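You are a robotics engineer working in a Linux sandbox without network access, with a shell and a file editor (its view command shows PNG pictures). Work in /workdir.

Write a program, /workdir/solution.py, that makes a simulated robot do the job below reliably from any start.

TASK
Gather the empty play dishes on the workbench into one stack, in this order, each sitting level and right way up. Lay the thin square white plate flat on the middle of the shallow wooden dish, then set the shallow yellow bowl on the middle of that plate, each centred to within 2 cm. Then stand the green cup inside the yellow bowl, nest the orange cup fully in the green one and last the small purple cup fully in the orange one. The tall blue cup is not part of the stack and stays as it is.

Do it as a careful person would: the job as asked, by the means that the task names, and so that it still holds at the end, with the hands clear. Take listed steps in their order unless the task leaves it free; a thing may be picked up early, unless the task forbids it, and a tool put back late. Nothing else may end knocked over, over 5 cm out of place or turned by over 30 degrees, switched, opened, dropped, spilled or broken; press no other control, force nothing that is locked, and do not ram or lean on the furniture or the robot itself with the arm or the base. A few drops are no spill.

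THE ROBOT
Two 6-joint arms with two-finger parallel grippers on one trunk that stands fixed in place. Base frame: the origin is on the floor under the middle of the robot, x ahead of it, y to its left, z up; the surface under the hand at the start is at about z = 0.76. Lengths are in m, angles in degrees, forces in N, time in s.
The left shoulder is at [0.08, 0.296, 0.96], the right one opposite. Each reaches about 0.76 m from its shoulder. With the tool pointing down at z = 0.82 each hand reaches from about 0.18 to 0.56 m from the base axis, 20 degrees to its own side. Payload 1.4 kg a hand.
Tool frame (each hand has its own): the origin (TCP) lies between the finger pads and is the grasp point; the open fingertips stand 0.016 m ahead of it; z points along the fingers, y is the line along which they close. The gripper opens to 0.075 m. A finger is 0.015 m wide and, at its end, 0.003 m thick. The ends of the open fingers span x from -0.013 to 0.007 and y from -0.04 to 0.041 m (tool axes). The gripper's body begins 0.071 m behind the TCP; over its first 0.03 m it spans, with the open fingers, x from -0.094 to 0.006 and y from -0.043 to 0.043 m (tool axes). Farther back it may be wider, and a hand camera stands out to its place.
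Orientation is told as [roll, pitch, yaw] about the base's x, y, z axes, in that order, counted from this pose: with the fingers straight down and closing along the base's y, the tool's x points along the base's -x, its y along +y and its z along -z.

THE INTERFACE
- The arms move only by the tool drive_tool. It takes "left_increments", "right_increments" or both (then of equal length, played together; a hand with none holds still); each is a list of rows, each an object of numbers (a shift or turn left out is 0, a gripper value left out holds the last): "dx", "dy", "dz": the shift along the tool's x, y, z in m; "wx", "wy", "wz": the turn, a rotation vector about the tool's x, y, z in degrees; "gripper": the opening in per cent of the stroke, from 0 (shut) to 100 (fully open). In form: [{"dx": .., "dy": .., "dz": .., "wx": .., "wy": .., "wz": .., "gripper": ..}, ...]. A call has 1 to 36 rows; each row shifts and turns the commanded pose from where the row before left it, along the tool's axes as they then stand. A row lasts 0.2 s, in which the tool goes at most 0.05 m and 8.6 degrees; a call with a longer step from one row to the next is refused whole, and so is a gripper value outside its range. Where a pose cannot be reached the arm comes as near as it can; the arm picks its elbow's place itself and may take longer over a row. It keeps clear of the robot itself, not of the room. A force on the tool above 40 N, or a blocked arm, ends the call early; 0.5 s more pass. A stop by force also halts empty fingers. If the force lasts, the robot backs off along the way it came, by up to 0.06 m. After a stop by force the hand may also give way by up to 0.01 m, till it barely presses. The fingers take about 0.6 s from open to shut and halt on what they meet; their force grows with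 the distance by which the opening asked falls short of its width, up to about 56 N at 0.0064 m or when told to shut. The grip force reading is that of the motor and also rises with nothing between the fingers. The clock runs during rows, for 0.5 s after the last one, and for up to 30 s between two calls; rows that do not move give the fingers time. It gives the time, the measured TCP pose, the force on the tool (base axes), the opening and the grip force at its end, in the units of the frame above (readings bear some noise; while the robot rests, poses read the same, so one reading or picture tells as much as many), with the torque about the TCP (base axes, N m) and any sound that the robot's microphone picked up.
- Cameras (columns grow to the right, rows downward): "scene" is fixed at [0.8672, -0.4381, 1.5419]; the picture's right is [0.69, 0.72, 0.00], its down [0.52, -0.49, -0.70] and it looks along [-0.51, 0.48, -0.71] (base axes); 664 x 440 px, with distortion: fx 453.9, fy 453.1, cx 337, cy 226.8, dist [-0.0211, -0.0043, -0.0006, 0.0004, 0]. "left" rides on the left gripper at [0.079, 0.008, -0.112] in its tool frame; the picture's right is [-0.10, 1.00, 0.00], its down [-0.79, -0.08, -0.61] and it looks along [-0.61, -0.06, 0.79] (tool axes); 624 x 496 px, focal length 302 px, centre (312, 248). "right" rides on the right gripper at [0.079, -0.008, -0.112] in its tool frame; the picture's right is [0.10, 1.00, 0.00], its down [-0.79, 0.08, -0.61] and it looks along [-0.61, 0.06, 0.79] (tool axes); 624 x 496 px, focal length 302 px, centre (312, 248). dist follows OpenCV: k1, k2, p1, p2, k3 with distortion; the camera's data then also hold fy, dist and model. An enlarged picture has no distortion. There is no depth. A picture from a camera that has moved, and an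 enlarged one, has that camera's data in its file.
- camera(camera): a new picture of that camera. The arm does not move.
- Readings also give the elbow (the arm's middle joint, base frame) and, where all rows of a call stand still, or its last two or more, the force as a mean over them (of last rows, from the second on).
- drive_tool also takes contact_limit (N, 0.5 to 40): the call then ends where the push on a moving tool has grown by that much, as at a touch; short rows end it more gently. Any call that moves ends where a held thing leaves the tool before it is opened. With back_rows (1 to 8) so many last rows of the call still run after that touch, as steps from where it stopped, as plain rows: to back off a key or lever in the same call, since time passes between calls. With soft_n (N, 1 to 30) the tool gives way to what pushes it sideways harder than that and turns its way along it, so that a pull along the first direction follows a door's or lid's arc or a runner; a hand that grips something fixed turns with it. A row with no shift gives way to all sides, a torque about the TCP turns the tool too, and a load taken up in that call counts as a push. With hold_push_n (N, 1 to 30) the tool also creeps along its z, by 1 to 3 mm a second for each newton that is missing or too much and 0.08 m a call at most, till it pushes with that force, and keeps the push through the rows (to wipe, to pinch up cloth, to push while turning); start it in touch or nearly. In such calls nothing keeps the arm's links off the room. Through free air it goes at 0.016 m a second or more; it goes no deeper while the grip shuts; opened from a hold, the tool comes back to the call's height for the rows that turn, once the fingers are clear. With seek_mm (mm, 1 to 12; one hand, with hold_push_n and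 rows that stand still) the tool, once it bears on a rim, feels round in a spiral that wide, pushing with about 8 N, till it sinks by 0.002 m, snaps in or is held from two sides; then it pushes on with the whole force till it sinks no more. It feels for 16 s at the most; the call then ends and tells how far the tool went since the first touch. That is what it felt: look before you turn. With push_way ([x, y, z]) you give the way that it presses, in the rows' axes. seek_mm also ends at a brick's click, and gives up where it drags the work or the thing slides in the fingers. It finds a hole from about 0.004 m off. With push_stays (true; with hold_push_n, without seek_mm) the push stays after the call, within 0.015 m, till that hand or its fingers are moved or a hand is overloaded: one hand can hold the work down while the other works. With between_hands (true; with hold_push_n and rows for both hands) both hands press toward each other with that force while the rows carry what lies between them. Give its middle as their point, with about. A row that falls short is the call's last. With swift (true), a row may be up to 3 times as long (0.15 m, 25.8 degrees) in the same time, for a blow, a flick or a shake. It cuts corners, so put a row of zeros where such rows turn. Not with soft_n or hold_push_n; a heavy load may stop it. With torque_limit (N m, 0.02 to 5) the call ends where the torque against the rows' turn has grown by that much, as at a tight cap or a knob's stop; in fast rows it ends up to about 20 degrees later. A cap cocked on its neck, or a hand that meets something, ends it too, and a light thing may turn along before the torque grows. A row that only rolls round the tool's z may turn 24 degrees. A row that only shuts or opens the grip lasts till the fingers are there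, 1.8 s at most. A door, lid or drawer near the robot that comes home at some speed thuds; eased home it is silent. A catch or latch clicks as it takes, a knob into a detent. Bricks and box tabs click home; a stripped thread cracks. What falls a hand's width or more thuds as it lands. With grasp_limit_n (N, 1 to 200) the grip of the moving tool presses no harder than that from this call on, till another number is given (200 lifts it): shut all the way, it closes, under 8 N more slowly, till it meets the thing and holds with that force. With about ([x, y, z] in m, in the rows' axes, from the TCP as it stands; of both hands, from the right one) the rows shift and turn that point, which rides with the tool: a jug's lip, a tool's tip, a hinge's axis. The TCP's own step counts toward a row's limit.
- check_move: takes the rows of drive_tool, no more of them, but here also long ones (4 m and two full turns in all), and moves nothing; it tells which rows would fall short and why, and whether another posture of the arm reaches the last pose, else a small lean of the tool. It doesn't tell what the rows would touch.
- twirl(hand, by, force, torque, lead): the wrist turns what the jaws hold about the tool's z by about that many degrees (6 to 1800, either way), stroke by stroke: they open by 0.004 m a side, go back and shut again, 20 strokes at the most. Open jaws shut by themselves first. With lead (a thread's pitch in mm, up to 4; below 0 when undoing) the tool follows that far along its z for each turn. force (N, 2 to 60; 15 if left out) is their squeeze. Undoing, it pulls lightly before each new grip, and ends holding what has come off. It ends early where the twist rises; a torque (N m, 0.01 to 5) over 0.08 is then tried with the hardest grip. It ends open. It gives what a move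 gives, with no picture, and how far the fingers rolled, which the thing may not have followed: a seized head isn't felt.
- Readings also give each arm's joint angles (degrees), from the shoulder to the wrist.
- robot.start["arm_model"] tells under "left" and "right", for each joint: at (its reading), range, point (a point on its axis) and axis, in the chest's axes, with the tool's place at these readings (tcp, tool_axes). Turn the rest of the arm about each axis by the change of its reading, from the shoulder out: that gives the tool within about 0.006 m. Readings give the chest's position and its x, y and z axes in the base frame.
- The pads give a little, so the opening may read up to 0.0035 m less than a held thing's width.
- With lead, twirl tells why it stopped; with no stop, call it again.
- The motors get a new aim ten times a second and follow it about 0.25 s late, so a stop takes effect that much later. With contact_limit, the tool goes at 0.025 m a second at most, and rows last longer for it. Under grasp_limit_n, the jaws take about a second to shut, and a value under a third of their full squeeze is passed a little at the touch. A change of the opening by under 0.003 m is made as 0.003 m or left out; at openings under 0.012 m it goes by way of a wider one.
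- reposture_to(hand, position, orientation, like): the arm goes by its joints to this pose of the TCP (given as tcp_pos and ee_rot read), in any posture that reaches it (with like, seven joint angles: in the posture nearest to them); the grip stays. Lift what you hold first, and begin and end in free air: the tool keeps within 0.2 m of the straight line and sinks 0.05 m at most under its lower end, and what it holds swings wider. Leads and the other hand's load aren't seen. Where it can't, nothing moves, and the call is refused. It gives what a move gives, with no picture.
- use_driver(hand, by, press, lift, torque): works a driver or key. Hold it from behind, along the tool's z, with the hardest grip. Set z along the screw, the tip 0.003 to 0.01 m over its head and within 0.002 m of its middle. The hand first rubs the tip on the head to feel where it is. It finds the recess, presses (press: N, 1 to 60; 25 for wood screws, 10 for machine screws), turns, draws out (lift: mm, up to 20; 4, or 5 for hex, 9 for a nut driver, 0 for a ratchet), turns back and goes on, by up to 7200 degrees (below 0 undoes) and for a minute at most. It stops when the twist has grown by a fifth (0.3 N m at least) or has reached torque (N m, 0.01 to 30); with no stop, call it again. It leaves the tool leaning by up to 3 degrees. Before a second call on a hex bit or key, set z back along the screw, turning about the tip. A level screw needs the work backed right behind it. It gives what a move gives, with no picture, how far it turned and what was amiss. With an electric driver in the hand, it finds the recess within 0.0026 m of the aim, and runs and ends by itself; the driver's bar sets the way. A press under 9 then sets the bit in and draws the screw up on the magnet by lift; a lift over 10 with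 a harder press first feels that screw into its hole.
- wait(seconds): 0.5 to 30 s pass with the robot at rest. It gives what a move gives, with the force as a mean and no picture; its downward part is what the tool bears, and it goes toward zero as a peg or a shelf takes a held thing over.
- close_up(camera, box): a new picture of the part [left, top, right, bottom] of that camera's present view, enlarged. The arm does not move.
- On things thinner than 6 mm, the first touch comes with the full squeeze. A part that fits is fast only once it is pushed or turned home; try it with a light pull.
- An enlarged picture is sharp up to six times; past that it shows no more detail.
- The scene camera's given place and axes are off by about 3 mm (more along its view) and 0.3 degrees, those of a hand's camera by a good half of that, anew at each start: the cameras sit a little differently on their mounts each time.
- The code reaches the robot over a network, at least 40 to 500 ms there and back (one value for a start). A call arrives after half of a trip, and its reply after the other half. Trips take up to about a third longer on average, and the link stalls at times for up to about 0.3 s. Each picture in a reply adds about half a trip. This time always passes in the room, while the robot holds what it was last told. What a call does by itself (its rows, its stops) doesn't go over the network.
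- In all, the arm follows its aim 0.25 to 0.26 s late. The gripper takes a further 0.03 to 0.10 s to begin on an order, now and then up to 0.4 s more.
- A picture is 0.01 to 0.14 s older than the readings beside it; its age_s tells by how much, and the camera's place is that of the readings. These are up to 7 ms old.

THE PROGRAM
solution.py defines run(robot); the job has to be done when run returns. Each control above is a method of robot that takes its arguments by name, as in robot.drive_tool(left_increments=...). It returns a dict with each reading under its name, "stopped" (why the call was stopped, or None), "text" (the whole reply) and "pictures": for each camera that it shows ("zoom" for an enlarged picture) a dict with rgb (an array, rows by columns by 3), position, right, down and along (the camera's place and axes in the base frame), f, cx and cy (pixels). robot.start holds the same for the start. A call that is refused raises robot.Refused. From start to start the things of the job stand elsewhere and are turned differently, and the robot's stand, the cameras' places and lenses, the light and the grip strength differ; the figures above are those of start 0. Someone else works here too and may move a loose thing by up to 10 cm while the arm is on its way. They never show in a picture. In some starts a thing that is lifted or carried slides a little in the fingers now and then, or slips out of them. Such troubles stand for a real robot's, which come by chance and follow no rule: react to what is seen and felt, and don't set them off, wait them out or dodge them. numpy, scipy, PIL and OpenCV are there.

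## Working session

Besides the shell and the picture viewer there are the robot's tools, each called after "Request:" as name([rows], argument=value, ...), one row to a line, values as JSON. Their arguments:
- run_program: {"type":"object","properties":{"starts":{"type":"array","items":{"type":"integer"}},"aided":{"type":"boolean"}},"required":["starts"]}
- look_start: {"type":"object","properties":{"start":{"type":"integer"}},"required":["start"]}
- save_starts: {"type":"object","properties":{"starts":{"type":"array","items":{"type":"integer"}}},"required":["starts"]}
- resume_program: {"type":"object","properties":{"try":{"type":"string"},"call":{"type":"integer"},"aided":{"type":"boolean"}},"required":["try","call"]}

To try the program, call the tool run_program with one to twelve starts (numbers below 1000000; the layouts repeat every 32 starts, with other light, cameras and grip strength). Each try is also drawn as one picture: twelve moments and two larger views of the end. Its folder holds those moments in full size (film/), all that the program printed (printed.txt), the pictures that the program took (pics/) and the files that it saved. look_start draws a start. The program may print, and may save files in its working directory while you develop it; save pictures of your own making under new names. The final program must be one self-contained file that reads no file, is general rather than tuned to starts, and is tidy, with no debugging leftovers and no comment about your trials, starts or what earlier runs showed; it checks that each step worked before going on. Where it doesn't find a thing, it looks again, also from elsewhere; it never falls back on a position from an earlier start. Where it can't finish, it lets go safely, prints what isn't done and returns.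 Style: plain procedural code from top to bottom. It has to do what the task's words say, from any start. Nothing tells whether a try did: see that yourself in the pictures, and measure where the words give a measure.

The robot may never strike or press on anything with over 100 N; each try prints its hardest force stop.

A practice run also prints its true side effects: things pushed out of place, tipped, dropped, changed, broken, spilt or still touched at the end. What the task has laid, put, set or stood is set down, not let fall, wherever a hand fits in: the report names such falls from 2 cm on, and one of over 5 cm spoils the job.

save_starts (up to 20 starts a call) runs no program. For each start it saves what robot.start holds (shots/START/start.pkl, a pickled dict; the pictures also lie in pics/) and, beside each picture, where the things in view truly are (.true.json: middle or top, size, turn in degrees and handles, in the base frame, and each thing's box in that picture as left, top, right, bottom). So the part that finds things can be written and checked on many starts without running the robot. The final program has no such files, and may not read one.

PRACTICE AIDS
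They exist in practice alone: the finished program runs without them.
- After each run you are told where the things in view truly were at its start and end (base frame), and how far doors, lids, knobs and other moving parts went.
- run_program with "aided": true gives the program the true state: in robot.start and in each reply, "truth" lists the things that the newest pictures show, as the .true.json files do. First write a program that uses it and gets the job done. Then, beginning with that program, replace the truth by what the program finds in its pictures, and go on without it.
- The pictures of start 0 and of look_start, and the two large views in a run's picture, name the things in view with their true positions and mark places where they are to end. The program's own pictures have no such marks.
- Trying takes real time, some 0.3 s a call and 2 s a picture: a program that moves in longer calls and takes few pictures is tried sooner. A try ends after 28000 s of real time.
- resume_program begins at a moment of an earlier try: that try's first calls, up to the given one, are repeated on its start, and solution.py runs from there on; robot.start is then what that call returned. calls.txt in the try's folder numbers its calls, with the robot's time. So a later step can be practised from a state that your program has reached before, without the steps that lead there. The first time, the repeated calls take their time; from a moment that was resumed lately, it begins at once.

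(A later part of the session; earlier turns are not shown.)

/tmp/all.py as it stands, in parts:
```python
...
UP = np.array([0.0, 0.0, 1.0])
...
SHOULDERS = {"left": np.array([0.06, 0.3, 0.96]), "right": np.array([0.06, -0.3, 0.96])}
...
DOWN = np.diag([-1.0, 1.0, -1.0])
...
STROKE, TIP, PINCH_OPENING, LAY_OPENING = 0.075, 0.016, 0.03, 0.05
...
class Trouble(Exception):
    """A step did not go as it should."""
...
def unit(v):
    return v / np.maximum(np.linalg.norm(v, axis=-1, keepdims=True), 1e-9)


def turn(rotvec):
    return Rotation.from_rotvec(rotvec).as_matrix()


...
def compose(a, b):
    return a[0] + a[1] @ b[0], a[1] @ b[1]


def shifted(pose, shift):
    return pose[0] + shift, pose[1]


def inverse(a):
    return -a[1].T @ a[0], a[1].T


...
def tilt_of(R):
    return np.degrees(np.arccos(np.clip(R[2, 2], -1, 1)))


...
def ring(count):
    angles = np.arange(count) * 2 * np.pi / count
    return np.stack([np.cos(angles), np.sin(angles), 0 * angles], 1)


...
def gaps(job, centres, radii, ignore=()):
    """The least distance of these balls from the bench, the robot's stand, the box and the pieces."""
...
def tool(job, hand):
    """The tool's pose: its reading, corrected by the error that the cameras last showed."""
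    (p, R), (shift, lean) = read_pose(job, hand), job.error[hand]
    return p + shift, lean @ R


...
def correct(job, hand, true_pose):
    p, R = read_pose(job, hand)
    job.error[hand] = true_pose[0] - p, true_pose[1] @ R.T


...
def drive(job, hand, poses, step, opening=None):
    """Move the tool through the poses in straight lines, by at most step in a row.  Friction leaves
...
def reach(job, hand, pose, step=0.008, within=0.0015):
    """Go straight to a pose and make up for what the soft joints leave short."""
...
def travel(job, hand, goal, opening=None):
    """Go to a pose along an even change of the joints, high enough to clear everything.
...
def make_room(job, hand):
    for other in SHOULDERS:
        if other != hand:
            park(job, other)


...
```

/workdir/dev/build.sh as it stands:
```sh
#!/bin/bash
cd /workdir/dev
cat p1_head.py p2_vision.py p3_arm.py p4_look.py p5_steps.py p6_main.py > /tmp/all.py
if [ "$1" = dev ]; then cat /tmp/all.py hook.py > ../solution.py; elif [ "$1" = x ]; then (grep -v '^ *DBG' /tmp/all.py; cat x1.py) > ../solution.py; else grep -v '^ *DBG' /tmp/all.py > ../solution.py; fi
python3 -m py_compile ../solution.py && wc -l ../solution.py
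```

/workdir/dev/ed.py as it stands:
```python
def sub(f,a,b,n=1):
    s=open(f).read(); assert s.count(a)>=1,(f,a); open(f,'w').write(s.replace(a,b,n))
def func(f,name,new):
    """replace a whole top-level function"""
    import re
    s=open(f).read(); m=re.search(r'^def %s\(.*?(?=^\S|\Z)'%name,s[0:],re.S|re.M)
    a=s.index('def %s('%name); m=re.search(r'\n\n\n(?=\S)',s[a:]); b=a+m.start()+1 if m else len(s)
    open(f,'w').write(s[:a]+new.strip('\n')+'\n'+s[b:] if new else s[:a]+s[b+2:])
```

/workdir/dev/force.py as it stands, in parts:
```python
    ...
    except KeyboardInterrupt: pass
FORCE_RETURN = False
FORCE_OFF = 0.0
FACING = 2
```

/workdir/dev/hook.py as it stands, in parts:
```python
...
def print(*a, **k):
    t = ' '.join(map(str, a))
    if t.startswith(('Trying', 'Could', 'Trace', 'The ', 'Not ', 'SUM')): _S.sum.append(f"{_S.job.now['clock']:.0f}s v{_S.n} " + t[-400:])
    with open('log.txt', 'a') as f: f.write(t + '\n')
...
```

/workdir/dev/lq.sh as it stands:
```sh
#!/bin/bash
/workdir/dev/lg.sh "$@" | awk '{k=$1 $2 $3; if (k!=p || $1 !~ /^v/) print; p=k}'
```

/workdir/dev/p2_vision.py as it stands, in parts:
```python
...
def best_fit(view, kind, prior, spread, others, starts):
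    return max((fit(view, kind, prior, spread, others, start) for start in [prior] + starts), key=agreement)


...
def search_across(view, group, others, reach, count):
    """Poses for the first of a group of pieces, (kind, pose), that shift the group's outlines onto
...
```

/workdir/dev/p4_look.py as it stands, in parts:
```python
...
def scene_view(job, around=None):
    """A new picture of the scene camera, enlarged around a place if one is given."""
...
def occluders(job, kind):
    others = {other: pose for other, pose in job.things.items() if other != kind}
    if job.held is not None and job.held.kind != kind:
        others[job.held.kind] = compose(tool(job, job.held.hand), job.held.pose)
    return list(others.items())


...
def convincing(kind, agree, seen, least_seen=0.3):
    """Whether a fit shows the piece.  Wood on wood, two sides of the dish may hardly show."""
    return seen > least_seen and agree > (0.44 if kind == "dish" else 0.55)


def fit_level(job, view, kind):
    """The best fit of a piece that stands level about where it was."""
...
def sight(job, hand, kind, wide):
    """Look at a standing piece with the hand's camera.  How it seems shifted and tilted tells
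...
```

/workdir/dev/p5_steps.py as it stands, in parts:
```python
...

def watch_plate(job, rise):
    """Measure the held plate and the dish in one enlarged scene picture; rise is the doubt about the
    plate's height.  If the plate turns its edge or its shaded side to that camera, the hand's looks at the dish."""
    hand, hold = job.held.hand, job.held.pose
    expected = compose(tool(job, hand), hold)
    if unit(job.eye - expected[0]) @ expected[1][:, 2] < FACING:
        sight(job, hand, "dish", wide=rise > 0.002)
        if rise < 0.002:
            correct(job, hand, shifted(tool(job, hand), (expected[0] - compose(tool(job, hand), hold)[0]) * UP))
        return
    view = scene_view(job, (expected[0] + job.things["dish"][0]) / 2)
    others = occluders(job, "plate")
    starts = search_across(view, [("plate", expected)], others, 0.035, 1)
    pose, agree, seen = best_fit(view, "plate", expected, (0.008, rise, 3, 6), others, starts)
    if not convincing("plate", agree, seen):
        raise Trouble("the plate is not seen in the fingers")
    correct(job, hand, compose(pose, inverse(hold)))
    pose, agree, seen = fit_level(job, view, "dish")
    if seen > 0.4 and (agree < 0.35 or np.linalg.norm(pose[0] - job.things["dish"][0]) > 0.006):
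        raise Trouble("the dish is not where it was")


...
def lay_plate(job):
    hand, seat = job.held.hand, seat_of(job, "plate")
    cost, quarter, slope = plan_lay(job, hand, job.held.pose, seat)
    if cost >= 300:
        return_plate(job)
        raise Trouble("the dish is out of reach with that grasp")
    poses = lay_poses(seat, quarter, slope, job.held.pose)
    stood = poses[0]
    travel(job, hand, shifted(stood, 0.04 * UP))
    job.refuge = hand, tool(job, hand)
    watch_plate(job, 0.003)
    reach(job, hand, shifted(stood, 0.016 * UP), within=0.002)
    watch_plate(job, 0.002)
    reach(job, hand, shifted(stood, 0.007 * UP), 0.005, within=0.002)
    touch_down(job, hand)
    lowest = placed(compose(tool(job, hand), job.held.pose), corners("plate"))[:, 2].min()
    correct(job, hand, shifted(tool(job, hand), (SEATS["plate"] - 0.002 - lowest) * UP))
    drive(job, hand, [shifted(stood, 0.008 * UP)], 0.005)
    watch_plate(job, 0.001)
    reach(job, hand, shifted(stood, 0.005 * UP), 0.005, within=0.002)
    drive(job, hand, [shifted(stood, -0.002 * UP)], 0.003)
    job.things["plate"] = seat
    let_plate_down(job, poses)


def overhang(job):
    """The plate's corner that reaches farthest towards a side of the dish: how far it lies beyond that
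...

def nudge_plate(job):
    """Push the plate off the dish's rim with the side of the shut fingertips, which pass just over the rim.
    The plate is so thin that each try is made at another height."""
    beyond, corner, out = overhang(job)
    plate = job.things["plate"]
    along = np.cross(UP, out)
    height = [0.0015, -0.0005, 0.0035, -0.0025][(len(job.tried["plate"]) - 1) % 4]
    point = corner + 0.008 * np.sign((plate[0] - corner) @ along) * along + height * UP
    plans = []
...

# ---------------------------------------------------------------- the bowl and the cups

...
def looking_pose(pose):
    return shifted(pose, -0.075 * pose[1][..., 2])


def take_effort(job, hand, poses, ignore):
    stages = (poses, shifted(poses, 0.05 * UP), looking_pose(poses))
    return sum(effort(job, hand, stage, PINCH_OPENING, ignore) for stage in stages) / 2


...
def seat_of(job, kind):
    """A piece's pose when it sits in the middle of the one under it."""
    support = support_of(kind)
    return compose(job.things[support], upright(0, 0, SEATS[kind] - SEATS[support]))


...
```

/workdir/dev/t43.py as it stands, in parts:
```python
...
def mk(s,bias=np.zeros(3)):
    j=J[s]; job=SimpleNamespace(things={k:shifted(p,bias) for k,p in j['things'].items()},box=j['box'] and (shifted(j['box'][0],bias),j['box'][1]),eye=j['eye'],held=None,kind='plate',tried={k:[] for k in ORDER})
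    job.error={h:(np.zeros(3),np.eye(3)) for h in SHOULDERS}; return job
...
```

View /tmp/a.png

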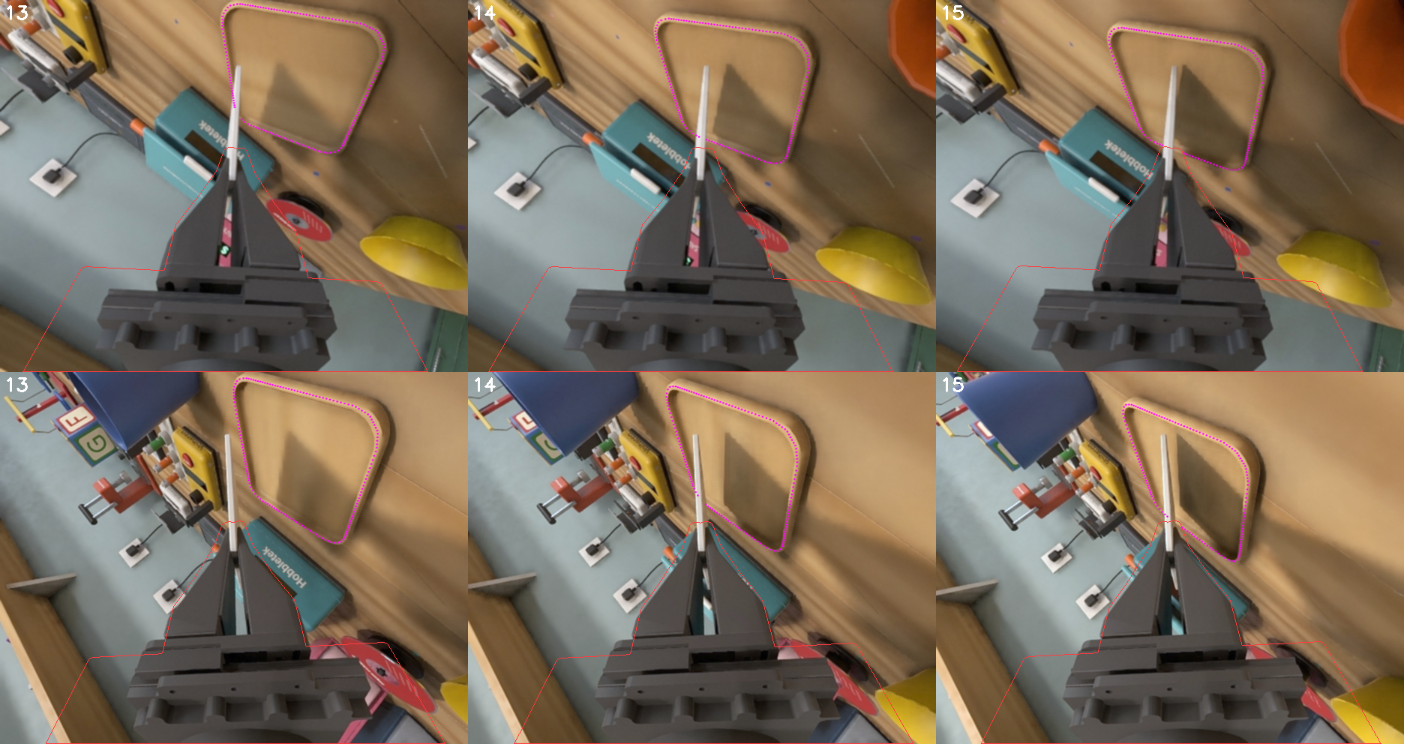

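```bash
cd /workdir/dev; cat > /tmp/e.py <<'EOF'
from ed import *
func('p5_steps.py','watch_plate','''
def watch_plate(job, rise):
    """Measure the held plate and the dish in one enlarged scene picture; rise is the doubt about the plate's
    height.  Returns whether it could: the plate may turn its edge or its shaded side to the camera."""
    hand, hold = job.held.hand, job.held.pose
    expected = compose(tool(job, hand), hold)
    if unit(job.eye - expected[0]) @ expected[1][:, 2] < 0.25:
        return False
    view = scene_view(job, (expected[0] + job.things["dish"][0]) / 2)
    others = occluders(job, "plate")
    starts = search_across(view, [("plate", expected)], others, 0.035, 1)
    pose, agree, seen = best_fit(view, "plate", expected, (0.008, rise, 3, 6), others, starts)
    if not convincing("plate", agree, seen):
        return False
    correct(job, hand, compose(pose, inverse(hold)))
    pose, agree, seen = fit_level(job, view, "dish")
    if seen > 0.4 and (agree < 0.35 or np.linalg.norm(pose[0] - job.things["dish"][0]) > 0.006):
        raise Trouble("the dish is not where it was")
    return True
''')
sub('p5_steps.py','''    watch_plate(job, 0.003)
    reach(job, hand, shifted(stood, 0.016 * UP), within=0.002)
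    watch_plate(job, 0.002)
    reach(job, hand, shifted(stood, 0.007 * UP), 0.005, within=0.002)
''','''    for rise, height, step in ((0.003, 0.016, 0.008), (0.002, 0.007, 0.005)):
        if not watch_plate(job, rise):
            sight(job, hand, "dish", wide=True)
        reach(job, hand, shifted(stood, height * UP), step, within=0.002)
''')
sub('p5_steps.py','''    watch_plate(job, 0.001)
''','''    if not watch_plate(job, 0.001):
        felt = tool(job, hand)[0]
        sight(job, hand, "dish", wide=False)
        correct(job, hand, shifted(tool(job, hand), (felt - tool(job, hand)[0]) * UP))
''')
s=open('p5_steps.py').read()
a=s.index('def nudge_plate'); b=s.index('# ---------------------------------------------------------------- the bowl')
s=s[:a]+'''def plan_nudge(job, point, out):
    """The easiest way to hold the shut fingertips at a point with their side to the dish: cost, hand and pose."""
    plans = []
    for hand in SHOULDERS:
        for yaw in np.radians(np.arange(0, 360, 15)):
            for pitch in np.radians([0, 15, 30, 45]):
                R = turn(yaw * UP) @ turn([0, -pitch, 0]) @ DOWN
                pose = point - R @ [0.007 if pitch else 0.001, 0, TIP], R
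                cost = take_effort(job, hand, pose, ("dish", "plate"))
                plans.append((cost + 4 * pitch ** 2 + (3 + 10 * pitch) * (1 - (R[:, 1] @ out) ** 2), hand, pose))
    return min(plans, key=lambda plan: plan[0])


def nudge_plate(job):
    """Push the plate off the dish's rim with the side of the shut fingertips, which pass just over the rim.
    The plate is so thin that each try is made at another height."""
    beyond, corner, out = overhang(job)
    along = np.cross(UP, out)
    height = [0.001, -0.001, 0.003, -0.003][(len(job.tried["plate"]) - 1) % 4]
    point = corner + 0.008 * np.sign((job.things["plate"][0] - corner) @ along) * along + height * UP
    cost, hand, pose = plan_nudge(job, point + 0.014 * out, out)
    if cost >= 400:
        raise Trouble("no hand can reach the plate")
    make_room(job, hand)
    travel(job, hand, looking_pose(pose), 0.0)
    job.refuge = hand, shifted(pose, 0.05 * UP)
    sight(job, hand, "plate", wide=True)
    reach(job, hand, shifted(pose, 0.015 * UP), within=0.003)
    sight(job, hand, "plate", wide=True)
    reach(job, hand, pose, 0.004, within=0.001)
    sight(job, hand, "plate", wide=False)
    for push in np.linspace(0.005, beyond + 0.021, 4):
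        drive(job, hand, [shifted(pose, -push * out)], 0.003)
    drive(job, hand, [shifted(tool(job, hand), 0.04 * UP)], 0.008)
    job.refuge = None


'''+s[b:]
open('p5_steps.py','w').write(s)
EOF
PYTHONPATH=. python3 /tmp/e.py
cat > t47.py <<'EOF'
exec(open('/workdir/dev/t43.py').read().split("def one")[0])
def one(s):
    job=mk(s); out=[]
    job.things['plate']=seat_of(job,'plate'); d=job.things['dish']
    for side in ring(4)@d[1].T:
        for a in (-0.03,0.03):
            c,hand,pose=plan_nudge(job,d[0]+0.08*side+a*np.cross(UP,side)+0.005*UP,side)
            out.append((s,c,tilt_of(pose[1]@DOWN),abs(pose[1][:,1]@side)))
    return out
if __name__=='__main__':
    with Pool(2) as p: R=np.array(sum(p.map(one,sorted(J)[:40]),[]))
    print(len(R),(R[:,1]>400).mean(),np.percentile(R[:,1],[50,90,97]),np.percentile(R[:,2],[50,90]),np.percentile(R[:,3],[5,20,50])); print(R[R[:,1]>20])
EOF
time python3 t47.py; for s in 204 205; do ./lq.sh 060_start$s 80 175 | grep -E 'nudge|sight' | cut -c1-170; done
```

```text
320 0.078125 [   3.46   16.19 1013.55] [30. 45.] [0.44 0.8  0.99]
[[   0.   1012.59   45.      0.74]
 [   1.    519.41   45.      0.33]
 [   1.   1021.55   45.      0.44]
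 [   2.   1007.42   45.      1.  ]
 [  11.    503.8    30.      1.  ]
 [  13.   1019.07   45.      0.48]
 [  13.   1021.08   45.      0.48]
 [  14.   1006.43   30.      0.97]
 [  15.   1007.01   45.      0.93]
 [  18.   1008.94   45.      0.93]
 [  20.   1020.67   45.      0.6 ]
 [  20.   1018.69   45.      0.6 ]
 [  21.   1007.36   45.      0.99]
 [  22.   1014.71   45.      0.91]
 [  22.     20.02   45.      0.09]
 [  24.   1013.23   45.      0.69]
 [  29.    514.2    45.      0.97]
 [  29.   1029.12   45.      0.22]
 [  29.   1017.65   45.      0.96]
 [  31.   1022.97   45.      0.21]
 [  31.     23.78   45.      0.05]
 [ 102.   1008.53   45.      0.99]
 [ 102.   1013.98   45.      0.8 ]
 [ 102.   1009.03   45.      0.93]
 [ 104.   1009.99   45.      0.85]
 [ 105.   1011.06   45.      0.89]
 [ 107.    503.8    30.      1.  ]]
 88.8 nudge_plate:travel r rows 36 at [502.8 -110.4 888.9] miss [34.3 -97. 41.1] F [1. -0.1 1.2] open 0.0 q [21 35 80 38 11 -19] 
 91.0 nudge_plate:travel r rows 8 at [468.6 -13.1 849.1] miss [0.1 0.3 1.3] F [-0.2 0.9 1.7] open 0.0 q [32 40 81 32 13 -23] 
 v018 sight plate a 1.00 s 1.00 dp [-5.5 7.9 -2.1] dr [1.3 3.7 1.9] | true [558. 11. 770.] tilt 4 err [-2.9 2. -6.1]
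 94.2 nudge_plate:reach r rows 9 at [486.2 18. 797.6] miss [-1.8 -0.7 -0.3] F [-6.1 -2.9 0.] open 0.0 q [33 55 66 35 16 -22] 
 v019 sight plate a 1.00 s 1.00 dp [-4.5 3.9 0.1] dr [0.1 0. 0.] | true [558. 11. 770.] tilt 4 err [-2. -1.9 -3.9]
 96.5 nudge_plate:reach r rows 5 at [488.6 19.1 781.9] miss [0.5 0.4 -0.9] F [2. 0.4 2.] open 0.0 q [34 56 68 32 16 -21] 
 97.5 nudge_plate:reach r rows 2 at [486. 18.2 782.] miss [-2.1 -0.5 -0.8] F [2.3 1.3 -1.5] open 0.0 q [34 56 67 33 16 -22] 
 98.5 nudge_plate:reach r rows 2 at [487.7 18.2 782.2] miss [-0.4 -0.5 -0.6] F [3.5 2. -2.1] open 0.0 q [34 56 68 32 16 -22] 
 v020 sight plate a 0.99 s 1.00 dp [-0.9 0.4 1.2] dr [0.1 -0.1 -0.] | true [558. 11. 770.] tilt 4 err [1.6 -5.5 -2.8]
 100.0 nudge_plate:drive r rows 3 at [492.9 15.9 783.] miss [0.6 -0.2 0.2] F [-0.8 -0.4 -0.2] open 0.0 q [33 56 67 32 16 -22] 
 101.2 nudge_plate:drive r rows 3 at [498.3 15.3 785.8] miss [1.5 2. 3.] F [-7. -3.3 0.5] open 0.0 q [33 56 65 33 16 -22] 
 102.6 nudge_plate:drive r rows 4 at [500.7 10.4 782.4] miss [-0.6 -0.2 -0.4] F [-0.5 0.2 1.3] open 0.0 q [32 57 65 34 17 -23] 
 103.8 nudge_plate:drive r rows 3 at [506.9 6.8 782.6] miss [1.1 -1.1 -0.2] F [-4.2 -2. 0.6] open 0.0 q [32 58 63 35 17 -23] 
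 105.8 nudge_plate:drive r rows 7 at [505.5 6.3 818.1] miss [-1.4 -0.5 -4.5] F [0. 0.5 -1.5] open 0.0 q [32 55 59 41 17 -23] 
 100.9 nudge_plate:travel r rows 36 at [534.1 -200.9 870.1] miss [-2. -0.9 22.2] F [-0.3 -0.8 1.7] open 0.0 q [12 36 83 35 -3 10] 
 102.1 nudge_plate:travel r rows 2 at [531.1 -201.5 845.4] miss [-5. -1.5 -2.5] F [-4.5 -1.8 1.3] open 0.0 q [12 37 87 30 -3 10] 
 v018 sight plate a 1.00 s 1.00 dp [4.8 0.3 7.5] dr [-3.6 -2.1 -1.] | true [600. -125. 770.] tilt 4 err [6.5 -6.6 3.5]
 105.7 nudge_plate:reach r rows 9 at [573.8 -197.5 797.3] miss [0.2 1.9 -0.6] F [-5.4 -1.7 -0.1] open 0.0 q [14 49 77 27 -8 10] 
 v019 sight plate a 1.00 s 0.96 dp [0.2 -1.9 -1.1] dr [-0.3 -0.2 -0.1] | true [600. -125. 770.] tilt 4 err [2. -8.9 -5.1]
 108.5 nudge_plate:reach r rows 5 at [576.3 -199.9 785.1] miss [2.7 -0.5 2.2] F [-0.1 0.6 2.1] open 0.0 q [14 50 77 24 -8 9] 
 109.7 nudge_plate:reach r rows 2 at [572.9 -199.7 780.2] miss [-0.7 -0.3 -2.7] F [-0.8 -0.5 -0.5] open 0.0 q [14 50 79 23 -8 10] 
 110.9 nudge_plate:reach r rows 2 at [572.8 -199.4 781.7] miss [-0.8 -0. -1.2] F [-0.1 -0.5 -2.] open 0.0 q [14 50 78 24 -8 10] 
 112.1 nudge_plate:reach r rows 2 at [573.2 -199. 782.9] miss [-0.4 0.4 -0.] F [-0.8 1. -2.1] open 0.0 q [14 50 78 24 -8 10] 
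 v020 sight plate a 1.00 s 0.88 dp [0.9 -2.1 0.3] dr [0.1 -0.1 0.1] | true [600. -125. 770.] tilt 4 err [2.8 -9.1 -3.7]
 113.8 nudge_plate:drive r rows 2 at [575. -195.1 783.5] miss [1.4 -0.7 0.6] F [-7.3 -2. 0.3] open 0.0 q [14 50 78 24 -8 10] 
 115.3 nudge_plate:drive r rows 4 at [573. -190. 783.9] miss [-0.5 -0.9 1.] F [-3.9 -1.9 0.5] open 0.0 q [15 50 77 25 -8 10] 
 116.9 nudge_plate:drive r rows 4 at [573.2 -183.8 783.6] miss [-0.2 -0. 0.7] F [0.2 -2.1 0.5] open 0.0 q [15 51 76 25 -9 11] 
 118.3 nudge_plate:drive r rows 3 at [572.7 -177.5 782.4] miss [-0.6 0.9 -0.5] F [-4.9 -1.8 1.2] open 0.0 q [16 51 76 25 -9 12] 
 120.5 nudge_plate:drive r rows 7 at [572.6 -177.9 819.9] miss [-0.1 -0.4 -2.5] F [0.9 0.1 -3.] open 0.0 q [16 48 73 31 -9 12] 
 141.4 nudge_plate:travel r rows 36 at [539.2 -216.9 844.9] miss [0.2 -3.3 -1.] F [4.8 -1. 1.9] open 0.0 q [10 37 87 29 4 -11] 
 v023 sight plate a 1.00 s 0.89 dp [-2.2 5.9 1.4] dr [0.1 0.1 -0.2] | true [600. -125. 770.] tilt 4 err [-0.3 -1.1 -2.6]
 145.0 nudge_plate:reach r rows 9 at [571.8 -200.9 793.4] miss [-2.2 -0.8 -2.4] F [-6.8 -2.6 1.4] open 0.0 q [12 48 78 26 2 -9] 
 146.2 nudge_plate:reach r rows 2 at [573.4 -199.1 795.2] miss [-0.6 1. -0.6] F [-4.8 -1.7 -0.3] open 0.0 q [12 48 78 26 3 -9] 
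 v024 sight plate a 1.00 s 0.76 dp [0.4 -3.4 -1.8] dr [-0.1 0.1 -0.1] | true [600. -125. 770.] tilt 4 err [2.3 -10.4 -5.8]
 149.2 nudge_plate:reach r rows 6 at [576.9 -199.3 784.7] miss [2.9 0.8 3.8] F [-0.2 0.7 2.4] open 0.0 q [12 50 78 24 3 -9] 
 150.6 nudge_plate:reach r rows 3 at [573.9 -200.7 778.8] miss [-0.1 -0.6 -2.1] F [4.6 1.5 1.2] open 0.0 q [12 50 79 23 3 -9] 
 151.8 nudge_plate:reach r rows 2 at [573.4 -200. 780.] miss [-0.6 0.1 -0.9] F [-0.6 0.5 -1.9] open 0.0 q [12 50 79 24 3 -9] 
 153.0 nudge_plate:reach r rows 2 at [573.6 -200.4 780.2] miss [-0.4 -0.3 -0.7] F [1.8 1.4 -2.4] open 0.0 q [12 50 79 24 3 -9] 
 v025 sight plate a 0.95 s 0.72 dp [2.1 -1.7 -0.] dr [-0. -0.1 -0.1] | true [600. -125. 770.] tilt 4 err [4. -8.7 -4.]
 154.9 nudge_plate:drive r rows 3 at [574.6 -195.9 782.8] miss [0.7 -0.7 1.9] F [-5.3 -0.9 1.] open 0.0 q [12 50 78 24 3 -9] 
 156.5 nudge_plate:drive r rows 4 at [574.1 -190.8 779.6] miss [0.3 -1. -1.3] F [-4.3 -1.6 1.4] open 0.0 q [13 51 77 24 2 -8] 
 158.0 nudge_plate:drive r rows 4 at [573.8 -185.1 780.9] miss [0.1 -0.7 0.] F [-3.9 -1.3 0.3] open 0.0 q [13 51 77 24 2 -8] 
 159.6 nudge_plate:drive r rows 4 at [572.8 -177.8 781.3] miss [-0.8 1.3 0.4] F [-2.1 -0.8 0.5] open 0.0 q [14 51 77 24 1 -7] 
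 161.8 nudge_plate:drive r rows 7 at [573.4 -177.8 818.9] miss [0.6 0. -2.4] F [-1.3 -0.5 -2.4] open 0.0 q [14 48 74 31 2 -7] 
real	1m1.068s
user	1m59.244s
sys	0m0.077s
```

```bash
cd /workdir/dev; cat > t48.py <<'EOF'
exec(open('/workdir/dev/t43.py').read().split("def one")[0])
def one(s):
    job=mk(s); out=[]
    job.things['plate']=seat_of(job,'plate'); d=job.things['dish']
    for side in ring(4)@d[1].T:
        for a in (-0.03,0.03):
            pt=d[0]+0.08*side+a*np.cross(UP,side)+0.005*UP
            c,hand,pose=plan_nudge(job,pt,side)
            if c>400:
                box=job.box; job.box=None; c2=plan_nudge(job,pt,side)[0]; job.box=box
                out.append((s,c,c2,*pt[:2],1000*gaps(job,pt[None]+0.03*UP,0.0,('dish','plate')),1000*gaps(SimpleNamespace(things={},box=box),pt[None]+0.08*UP,0.0)))
    return out
if __name__=='__main__':
    with Pool(2) as p: R=np.array(sum(p.map(one,[0,1,2,11,13,14,15,18,20,21,22,24,29,31]),[]))
    print(R)
EOF
python3 t48.py
```

```text
[[   0.   1012.59    9.46    0.61    0.15   10.51   10.51]
 [   1.    519.41   13.      0.65   -0.05   17.29   17.29]
 [   1.   1021.55   18.52    0.65    0.01   13.1    13.1 ]
 [   2.   1007.42    4.96    0.55    0.03   10.28   10.28]
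 [  11.    503.8   503.8     0.54    0.25    6.27   90.  ]
 [  13.   1019.07   14.6     0.68   -0.14    0.      0.  ]
 [  13.   1021.08   16.64    0.67   -0.08    0.      0.  ]
 [  14.   1006.43    1.12    0.47   -0.39    7.32    7.32]
 [  15.   1007.01    5.32    0.56   -0.02   10.13   10.13]
 [  18.   1008.94    5.04    0.56    0.01   11.29   11.29]
 [  20.   1020.67   17.47    0.65    0.02    9.95    9.95]
 [  20.   1018.69   15.84    0.66    0.08    1.6     1.6 ]
 [  21.   1007.36    4.24    0.6     0.07   12.65   12.65]
 [  22.   1014.71   11.59    0.65    0.     12.26   12.26]
 [  24.   1013.23   10.11    0.62   -0.04   10.12   10.12]
 [  29.    514.2   514.2     0.7    -0.1    40.     42.55]
 [  29.   1029.12 1027.85    0.72   -0.03   20.28   20.28]
 [  29.   1017.65 1017.59    0.69    0.02   40.     48.45]
 [  31.   1022.97   19.82    0.67   -0.07    0.      0.  ]]
```

```bash
cd /workdir/dev; sed -i 's/^FORCE_RETURN = False/FORCE_RETURN = True/; s/^FORCE_OFF = 0.0$/FORCE_OFF = 0.02/; /^FACING/d' force.py; ./build.sh dev; cat force.py >> ../solution.py; tail -3 ../solution.py
```

```text
1724 ../solution.py
    except KeyboardInterrupt: pass
FORCE_RETURN = True
FORCE_OFF = 0.02
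```

Request:
run_program(starts=[302,203,227,305,208,209], aided=true)

```text
start 302: the program ran to its end; ended at 134 s after 80 calls; force stops 0; side effects: none; picture: runs/062_start302/film.png
truly, at the start (base frame, m): art tile middle [0.212, -0.566, 0.862], turned 45.0 degrees; coin dish middle [0.395, -0.344, 0.766], turned 77.0 degrees; bubble trough middle [0.585, -0.199, 0.781], turned -36.0 degrees; big nesting cup middle [0.492, -0.035, 0.79], turned -26.0 degrees; bubble cup top [0.585, -0.199, 0.764], turned -36.0 degrees; middle nesting cup middle [0.318, -0.198, 0.788], turned 3.0 degrees; nest cup top [0.492, -0.035, 0.764], turned -26.0 degrees; small nesting cup middle [0.401, -0.136, 0.786], turned -73.0 degrees; nest cup top [0.318, -0.198, 0.764], turned 3.0 degrees; plastic cup middle [0.212, -0.566, 0.81], turned 45.0 degrees; cell tester test button middle [0.29, -0.643, 0.789], slid to -0.0 (shut 0.0, open 0.003); rechargeable cell middle [0.214, -0.701, 0.791], turned -135.0 degrees; cell tester contact flap middle [0.347, -0.7, 0.84], turned to -0.0 degrees (shut 0.0, open 115.0); rechargeable cell middle [0.243, -0.731, 0.791], turned -135.0 degrees; cell tester middle [0.318, -0.672, 0.798], turned -135.0 degrees; disc polisher crank middle [0.442, -0.562, 0.822], turned to 0.0 degrees (shut 0.0, open 360.0)
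truly, at the end (base frame, m): art tile middle [0.408, -0.354, 0.766], turned 80.0 degrees; coin dish middle [0.396, -0.345, 0.766], turned 77.0 degrees; bubble trough middle [0.585, -0.199, 0.781], turned -36.0 degrees; big nesting cup middle [0.492, -0.035, 0.79], turned -26.0 degrees; bubble cup top [0.585, -0.199, 0.764], turned -36.0 degrees; middle nesting cup middle [0.318, -0.198, 0.788], turned 3.0 degrees; nest cup top [0.492, -0.035, 0.764], turned -26.0 degrees; small nesting cup middle [0.401, -0.136, 0.786], turned -73.0 degrees; nest cup top [0.318, -0.198, 0.764], turned 3.0 degrees; plastic cup middle [0.212, -0.566, 0.81], turned 45.0 degrees; disc polisher crank middle [0.442, -0.562, 0.822], turned to 0.0 degrees (shut 0.0, open 360.0); cell tester contact flap middle [0.347, -0.7, 0.84], turned to -0.0 degrees (shut 0.0, open 115.0); cell tester test button middle [0.29, -0.643, 0.789], slid to -0.0 (shut 0.0, open 0.003); disc polisher lid middle [0.511, -0.488, 0.849], turned to -0.0 degrees (shut 0.0, open 100.0); cell tester middle [0.318, -0.672, 0.798], turned -135.0 degrees; rechargeable cell middle [0.214, -0.701, 0.791], turned -135.0 degrees
truly, parts that move: cell tester test button slides from 0 (shut) to 3 (open) mm: -0 at the start, -0 to -0 on the way, -0 at the end; cell tester contact flap turns from 0 (shut) to 115 (open) degrees: -0 at the start, -0 to -0 on the way, -0 at the end; disc polisher crank turns from 0 (shut) to 360 (open) degrees: 0 at the start, 0 to 0 on the way, 0 at the end; disc polisher lid turns from 0 (shut) to 100 (open) degrees: -0 at the start, -0 to -0 on the way, -0 at the end; orange bench drawer slides from 0 (shut) to 400 (open) mm: 0 at the start, 0 to 0 on the way, 0 at the end
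46s v12 Trying again: forced return.
100s v22 SUM stood err [-2.2  4.1  0. ] tilt 60 / 61
121s v24 SUM beyond 0.1 off [12. -9.  0.] yaw 3 tilt 0 dish [0.396, -0.345, 0.766]
121s v24 Trying again: no hand can reach the plate.
121s v26 SUM beyond 0.1 off [12. -9.  0.] yaw 3 tilt 0 dish [0.396, -0.345, 0.766]
121s v26 Trying again: no hand can reach the plate.
121s v28 SUM beyond 0.0 off [12. -9.  0.] yaw 3 tilt 0 dish [0.396, -0.345, 0.766]
121s v28 Trying again: no hand can reach the plate.
121s v30 SUM beyond 0.0 off [12. -9.  0.] yaw 3 tilt 0 dish [0.396, -0.345, 0.766]
121s v30 Trying again: no hand can reach the plate.
121s v32 SUM beyond 0.0 off [12. -9.  0.] yaw 3 tilt 0 dish [0.396, -0.345, 0.766]

start 203: the program ran to its end; ended at 305 s after 135 calls; force stops 0; side effects: none; picture: runs/062_start203/film.png
truly, at the start (base frame, m): art tile middle [0.55, -0.25, 0.862], turned 90.0 degrees; coin dish middle [0.506, 0.174, 0.766], turned -94.0 degrees; bubble trough middle [0.549, 0.31, 0.781], turned -177.0 degrees; big nesting cup middle [0.409, 0.329, 0.79], turned -169.0 degrees; bubble cup top [0.549, 0.31, 0.764], turned -177.0 degrees; middle nesting cup middle [0.372, 0.087, 0.788], turned 46.0 degrees; nest cup top [0.409, 0.329, 0.764], turned -169.0 degrees; small nesting cup middle [0.376, 0.229, 0.786], turned 152.0 degrees; nest cup top [0.372, 0.087, 0.764], turned 46.0 degrees; plastic cup middle [0.55, -0.25, 0.81], turned 90.0 degrees; rechargeable cell middle [0.647, -0.345, 0.791], turned -90.0 degrees; game disc middle [0.69, 0.249, 0.791], turned -90.0 degrees; cell tester test button middle [0.66, -0.25, 0.789], slid to -0.0 (shut 0.0, open 0.003); disc stand middle [0.69, 0.249, 0.778], turned 90.0 degrees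; rechargeable cell middle [0.689, -0.345, 0.791], turned -90.0 degrees
truly, at the end (base frame, m): art tile middle [0.525, 0.174, 0.77], turned 88.0 degrees; coin dish middle [0.542, 0.172, 0.766], turned -94.0 degrees; bubble trough middle [0.549, 0.31, 0.781], turned -177.0 degrees; big nesting cup middle [0.409, 0.329, 0.79], turned -169.0 degrees; bubble cup top [0.549, 0.31, 0.764], turned -177.0 degrees; middle nesting cup middle [0.372, 0.087, 0.788], turned 46.0 degrees; small nesting cup middle [0.376, 0.229, 0.786], turned 152.0 degrees
truly, parts that move: cell tester test button slides from 0 (shut) to 3 (open) mm: -0 at the start, -0 to -0 on the way, -0 at the end; disc polisher lid turns from 0 (shut) to 100 (open) degrees: -0 at the start, -0 to -0 on the way, -0 at the end; disc polisher crank turns from 0 (shut) to 360 (open) degrees: 0 at the start, 0 to 0 on the way, 0 at the end; counting coin bank reset button slides from 0 (shut) to 3 (open) mm: -0 at the start, -0 to -0 on the way, -0 at the end; toy safe number button slides from 0 (shut) to 3 (open) mm: -0 at the start, -0 to -0 on the way, -0 at the end; cell tester contact flap turns from 0 (shut) to 115 (open) degrees: -0 at the start, -0 to -0 on the way, -0 at the end; toy safe door turns from 0 (shut) to 110 (open) degrees: 0 at the start, 0 to 0 on the way, 0 at the end; orange bench drawer slides from 0 (shut) to 400 (open) mm: 0 at the start, 0 to 0 on the way, 0 at the end
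59s v12 Trying again: forced return.
116s v18 Trying again: the dish is out of reach with that grasp.
176s v28 SUM stood err [4.3 5.5 7.9] tilt 40 / 40
204s v30 SUM beyond 8.8 off [-21.   5.   4.] yaw 3 tilt 5 dish [0.506, 0.174, 0.766]
225s v33 Trying again: the plate is not where it was.
236s v35 SUM beyond 26.4 off [-40.   2.   6.] yaw -1 tilt 7 dish [0.512, 0.172, 0.766]
271s v40 SUM beyond 6.4 off [-20.   1.   4.] yaw 3 tilt 5 dish [0.53, 0.174, 0.766]
304s v45 SUM beyond 2.5 off [-17.   2.   4.] yaw 2 tilt 5 dish [0.542, 0.172, 0.766]

start 227: the program ran to its end; ended at 151 s after 77 calls; force stops 0; side effects: none; picture: runs/062_start227/film.png
truly, at the start (base frame, m): art tile middle [0.55, -0.3, 0.862], turned 90.0 degrees; coin dish middle [0.523, -0.124, 0.766], turned 79.0 degrees; bubble trough middle [0.557, 0.13, 0.781], turned -89.0 degrees; big nesting cup middle [0.391, 0.203, 0.79], turned -60.0 degrees; bubble cup top [0.557, 0.13, 0.764], turned -89.0 degrees; middle nesting cup middle [0.378, -0.177, 0.788], turned 160.0 degrees; nest cup top [0.391, 0.203, 0.764], turned -60.0 degrees; small nesting cup middle [0.442, 0.021, 0.786], turned 29.0 degrees; nest cup top [0.378, -0.177, 0.764], turned 160.0 degrees; plastic cup middle [0.55, -0.3, 0.81], turned 90.0 degrees
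truly, at the end (base frame, m): art tile middle [0.509, -0.125, 0.766], turned 79.0 degrees; coin dish middle [0.519, -0.123, 0.766], turned 78.0 degrees; bubble trough middle [0.557, 0.13, 0.781], turned -89.0 degrees; big nesting cup middle [0.391, 0.203, 0.79], turned -60.0 degrees; bubble cup top [0.557, 0.13, 0.764], turned -89.0 degrees; middle nesting cup middle [0.378, -0.177, 0.788], turned 160.0 degrees; nest cup top [0.391, 0.203, 0.764], turned -60.0 degrees; small nesting cup middle [0.442, 0.021, 0.786], turned 29.0 degrees; nest cup top [0.378, -0.177, 0.764], turned 160.0 degrees; plastic cup middle [0.55, -0.3, 0.81], turned 90.0 degrees
truly, parts that move: disc polisher lid turns from 0 (shut) to 100 (open) degrees: -0 at the start, -0 to -0 on the way, -0 at the end; toy safe number button slides from 0 (shut) to 3 (open) mm: -0 at the start, -0 to -0 on the way, -0 at the end; toy safe door turns from 0 (shut) to 110 (open) degrees: 0 at the start, 0 to 0 on the way, 0 at the end; cell tester test button slides from 0 (shut) to 3 (open) mm: -0 at the start, -0 to -0 on the way, -0 at the end; disc polisher crank turns from 0 (shut) to 360 (open) degrees: 0 at the start, 0 to 0 on the way, 0 at the end; cell tester contact flap turns from 0 (shut) to 115 (open) degrees: -0 at the start, -0 to -0 on the way, -0 at the end; orange bench drawer slides from 0 (shut) to 400 (open) mm: 0 at the start, 0 to 0 on the way, 0 at the end
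59s v14 Trying again: forced return.
126s v24 SUM stood err [-1.9 -4.5  1.7] tilt 46 / 47
151s v26 SUM beyond -6.7 off [-10.  -2.   0.] yaw 1 tilt 0 dish [0.519, -0.123, 0.766]

start 305: the program ran to its end; ended at 206 s after 104 calls; force stops 0; side effects: none; picture: runs/062_start305/film.png
truly, at the start (base frame, m): art tile middle [0.55, -0.25, 0.862], turned 90.0 degrees; coin dish middle [0.528, -0.004, 0.766], turned -160.0 degrees; bubble trough middle [0.539, 0.18, 0.781], turned -177.0 degrees; big nesting cup middle [0.383, 0.143, 0.79], turned -4.0 degrees; bubble cup top [0.539, 0.18, 0.764], turned -177.0 degrees; middle nesting cup middle [0.383, -0.144, 0.788], turned -54.0 degrees; nest cup top [0.383, 0.143, 0.764], turned -4.0 degrees; small nesting cup middle [0.369, -0.021, 0.786], turned -68.0 degrees; nest cup top [0.383, -0.144, 0.764], turned -54.0 degrees; plastic cup middle [0.55, -0.25, 0.81], turned 90.0 degrees
truly, at the end (base frame, m): art tile middle [0.541, 0.009, 0.766], turned 110.0 degrees; coin dish middle [0.525, 0.016, 0.766], turned -163.0 degrees; bubble trough middle [0.583, 0.135, 0.781], turned -176.0 degrees; big nesting cup middle [0.383, 0.143, 0.79], turned -4.0 degrees; bubble cup top [0.583, 0.135, 0.764], turned -176.0 degrees; middle nesting cup middle [0.383, -0.144, 0.788], turned -54.0 degrees; small nesting cup middle [0.369, -0.021, 0.786], turned -68.0 degrees; nest cup top [0.383, -0.144, 0.764], turned -54.0 degrees; plastic cup middle [0.55, -0.25, 0.81], turned 90.0 degrees
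truly, parts that move: disc polisher lid turns from 0 (shut) to 100 (open) degrees: -0 at the start, -0 to -0 on the way, -0 at the end; disc polisher crank turns from 0 (shut) to 360 (open) degrees: 0 at the start, 0 to 0 on the way, 0 at the end; cell tester contact flap turns from 0 (shut) to 115 (open) degrees: -0 at the start, -0 to -0 on the way, -0 at the end; cell tester test button slides from 0 (shut) to 3 (open) mm: -0 at the start, -0 to -0 on the way, -0 at the end; toy safe door turns from 0 (shut) to 110 (open) degrees: 0 at the start, 0 to 0 on the way, 0 at the end; toy safe number button slides from 0 (shut) to 3 (open) mm: -0 at the start, -0 to -0 on the way, -0 at the end; orange bench drawer slides from 0 (shut) to 400 (open) mm: 0 at the start, 0 to 0 on the way, 0 at the end; circuit board contact flap turns from 0 (shut) to 115 (open) degrees: -0 at the start, -0 to -0 on the way, -0 at the end
64s v21 Trying again: forced return.
131s v31 SUM stood err [-1.8  2.8  1.6] tilt 61 / 61
158s v34 SUM beyond 1.4 off [17. -5.  4.] yaw 3 tilt 5 dish [0.529, 0.001, 0.766]
205s v39 SUM beyond -0.3 off [16. -7.  0.] yaw 3 tilt 0 dish [0.525, 0.016, 0.766]

start 208: the program ran to its end; ended at 230 s after 110 calls; force stops 0; side effects: none; picture: runs/062_start208/film.png
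truly, at the start (base frame, m): art tile middle [0.5, -0.25, 0.862], turned 90.0 degrees; coin dish middle [0.468, -0.103, 0.766], turned 60.0 degrees; bubble trough middle [0.454, 0.078, 0.781], turned 168.0 degrees; big nesting cup middle [0.406, 0.249, 0.79], turned 29.0 degrees; bubble cup top [0.454, 0.078, 0.764], turned 168.0 degrees; middle nesting cup middle [0.306, -0.092, 0.788], turned -3.0 degrees; small nesting cup middle [0.325, 0.002, 0.786], turned -175.0 degrees; nest cup top [0.306, -0.092, 0.764], turned -3.0 degrees; plastic cup middle [0.5, -0.25, 0.81], turned 90.0 degrees; rechargeable cell middle [0.597, -0.345, 0.791], turned -90.0 degrees; circuit board contact flap middle [0.66, -0.452, 0.83], turned to -0.0 degrees (shut 0.0, open 115.0); game disc middle [0.64, 0.099, 0.791], turned -90.0 degrees
truly, at the end (base frame, m): art tile middle [0.48, -0.106, 0.766], turned 60.0 degrees; coin dish middle [0.463, -0.114, 0.766], turned 62.0 degrees; bubble trough middle [0.454, 0.078, 0.781], turned 168.0 degrees; big nesting cup middle [0.406, 0.249, 0.79], turned 29.0 degrees; bubble cup top [0.454, 0.078, 0.764], turned 168.0 degrees; middle nesting cup middle [0.306, -0.092, 0.788], turned -3.0 degrees; small nesting cup middle [0.325, 0.002, 0.786], turned -175.0 degrees; nest cup top [0.306, -0.092, 0.764], turned -3.0 degrees; plastic cup middle [0.5, -0.25, 0.81], turned 90.0 degrees; circuit board contact flap middle [0.66, -0.452, 0.83], turned to -0.0 degrees (shut 0.0, open 115.0); rechargeable cell middle [0.597, -0.345, 0.791], turned -90.0 degrees
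truly, parts that move: circuit board contact flap turns from 0 (shut) to 115 (open) degrees: -0 at the start, -0 to -0 on the way, -0 at the end; disc polisher lid turns from 0 (shut) to 100 (open) degrees: -0 at the start, -0 to -0 on the way, -0 at the end; counting coin bank reset button slides from 0 (shut) to 3 (open) mm: -0 at the start, -0 to -0 on the way, -0 at the end; disc polisher crank turns from 0 (shut) to 360 (open) degrees: 0 at the start, 0 to 0 on the way, 0 at the end; toy safe number button slides from 0 (shut) to 3 (open) mm: -0 at the start, -0 to -0 on the way, -0 at the end; cell tester test button slides from 0 (shut) to 3 (open) mm: -0 at the start, -0 to -0 on the way, -0 at the end; cell tester contact flap turns from 0 (shut) to 115 (open) degrees: -0 at the start, -0 to -0 on the way, -0 at the end; toy safe door turns from 0 (shut) to 110 (open) degrees: 0 at the start, 0 to 0 on the way, 0 at the end
57s v12 Trying again: forced return.
120s v22 SUM stood err [ 3.2  9.4 10.1] tilt 61 / 61
148s v24 SUM beyond 13.8 off [21. 17.  5.] yaw -7 tilt 5 dish [0.468, -0.103, 0.766]
191s v29 SUM beyond 0.5 off [17.  6.  0.] yaw -3 tilt 0 dish [0.468, -0.103, 0.766]
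230s v34 SUM beyond -2.8 off [17.  8.  0.] yaw -2 tilt 0 dish [0.463, -0.114, 0.766]

start 209: the program ran to its end; ended at 160 s after 74 calls; force stops 0; side effects: none; picture: runs/062_start209/film.png
truly, at the start (base frame, m): art tile middle [0.55, -0.25, 0.862], turned 90.0 degrees; coin dish middle [0.528, -0.004, 0.766], turned -160.0 degrees; bubble trough middle [0.539, 0.18, 0.781], turned -177.0 degrees; big nesting cup middle [0.383, 0.143, 0.79], turned -4.0 degrees; bubble cup top [0.539, 0.18, 0.764], turned -177.0 degrees; middle nesting cup middle [0.383, -0.144, 0.788], turned -54.0 degrees; nest cup top [0.383, 0.143, 0.764], turned -4.0 degrees; small nesting cup middle [0.369, -0.021, 0.786], turned -68.0 degrees; nest cup top [0.383, -0.144, 0.764], turned -54.0 degrees; plastic cup middle [0.55, -0.25, 0.81], turned 90.0 degrees
truly, at the end (base frame, m): art tile middle [0.541, -0.008, 0.77], turned 119.0 degrees; coin dish middle [0.528, -0.004, 0.766], turned -160.0 degrees; bubble trough middle [0.539, 0.18, 0.781], turned -177.0 degrees; big nesting cup middle [0.383, 0.143, 0.79], turned -4.0 degrees; bubble cup top [0.539, 0.18, 0.764], turned -177.0 degrees; middle nesting cup middle [0.383, -0.144, 0.788], turned -54.0 degrees; small nesting cup middle [0.369, -0.021, 0.786], turned -68.0 degrees
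truly, parts that move: disc polisher lid turns from 0 (shut) to 100 (open) degrees: -0 at the start, -0 to -0 on the way, -0 at the end; disc polisher crank turns from 0 (shut) to 360 (open) degrees: 0 at the start, 0 to 0 on the way, 0 at the end; cell tester contact flap turns from 0 (shut) to 115 (open) degrees: -0 at the start, -0 to -0 on the way, -0 at the end; cell tester test button slides from 0 (shut) to 3 (open) mm: -0 at the start, -0 to -0 on the way, -0 at the end; toy safe door turns from 0 (shut) to 110 (open) degrees: 0 at the start, 0 to 0 on the way, 0 at the end; orange bench drawer slides from 0 (shut) to 400 (open) mm: 0 at the start, 0 to 0 on the way, 0 at the end
65s v16 Trying again: forced return.
133s v26 SUM stood err [ 0.4 -4.5  7.2] tilt 54 / 54
159s v28 SUM beyond -1.7 off [13. -4.  4.] yaw 9 tilt 5 dish [0.528, -0.004, 0.766]
```

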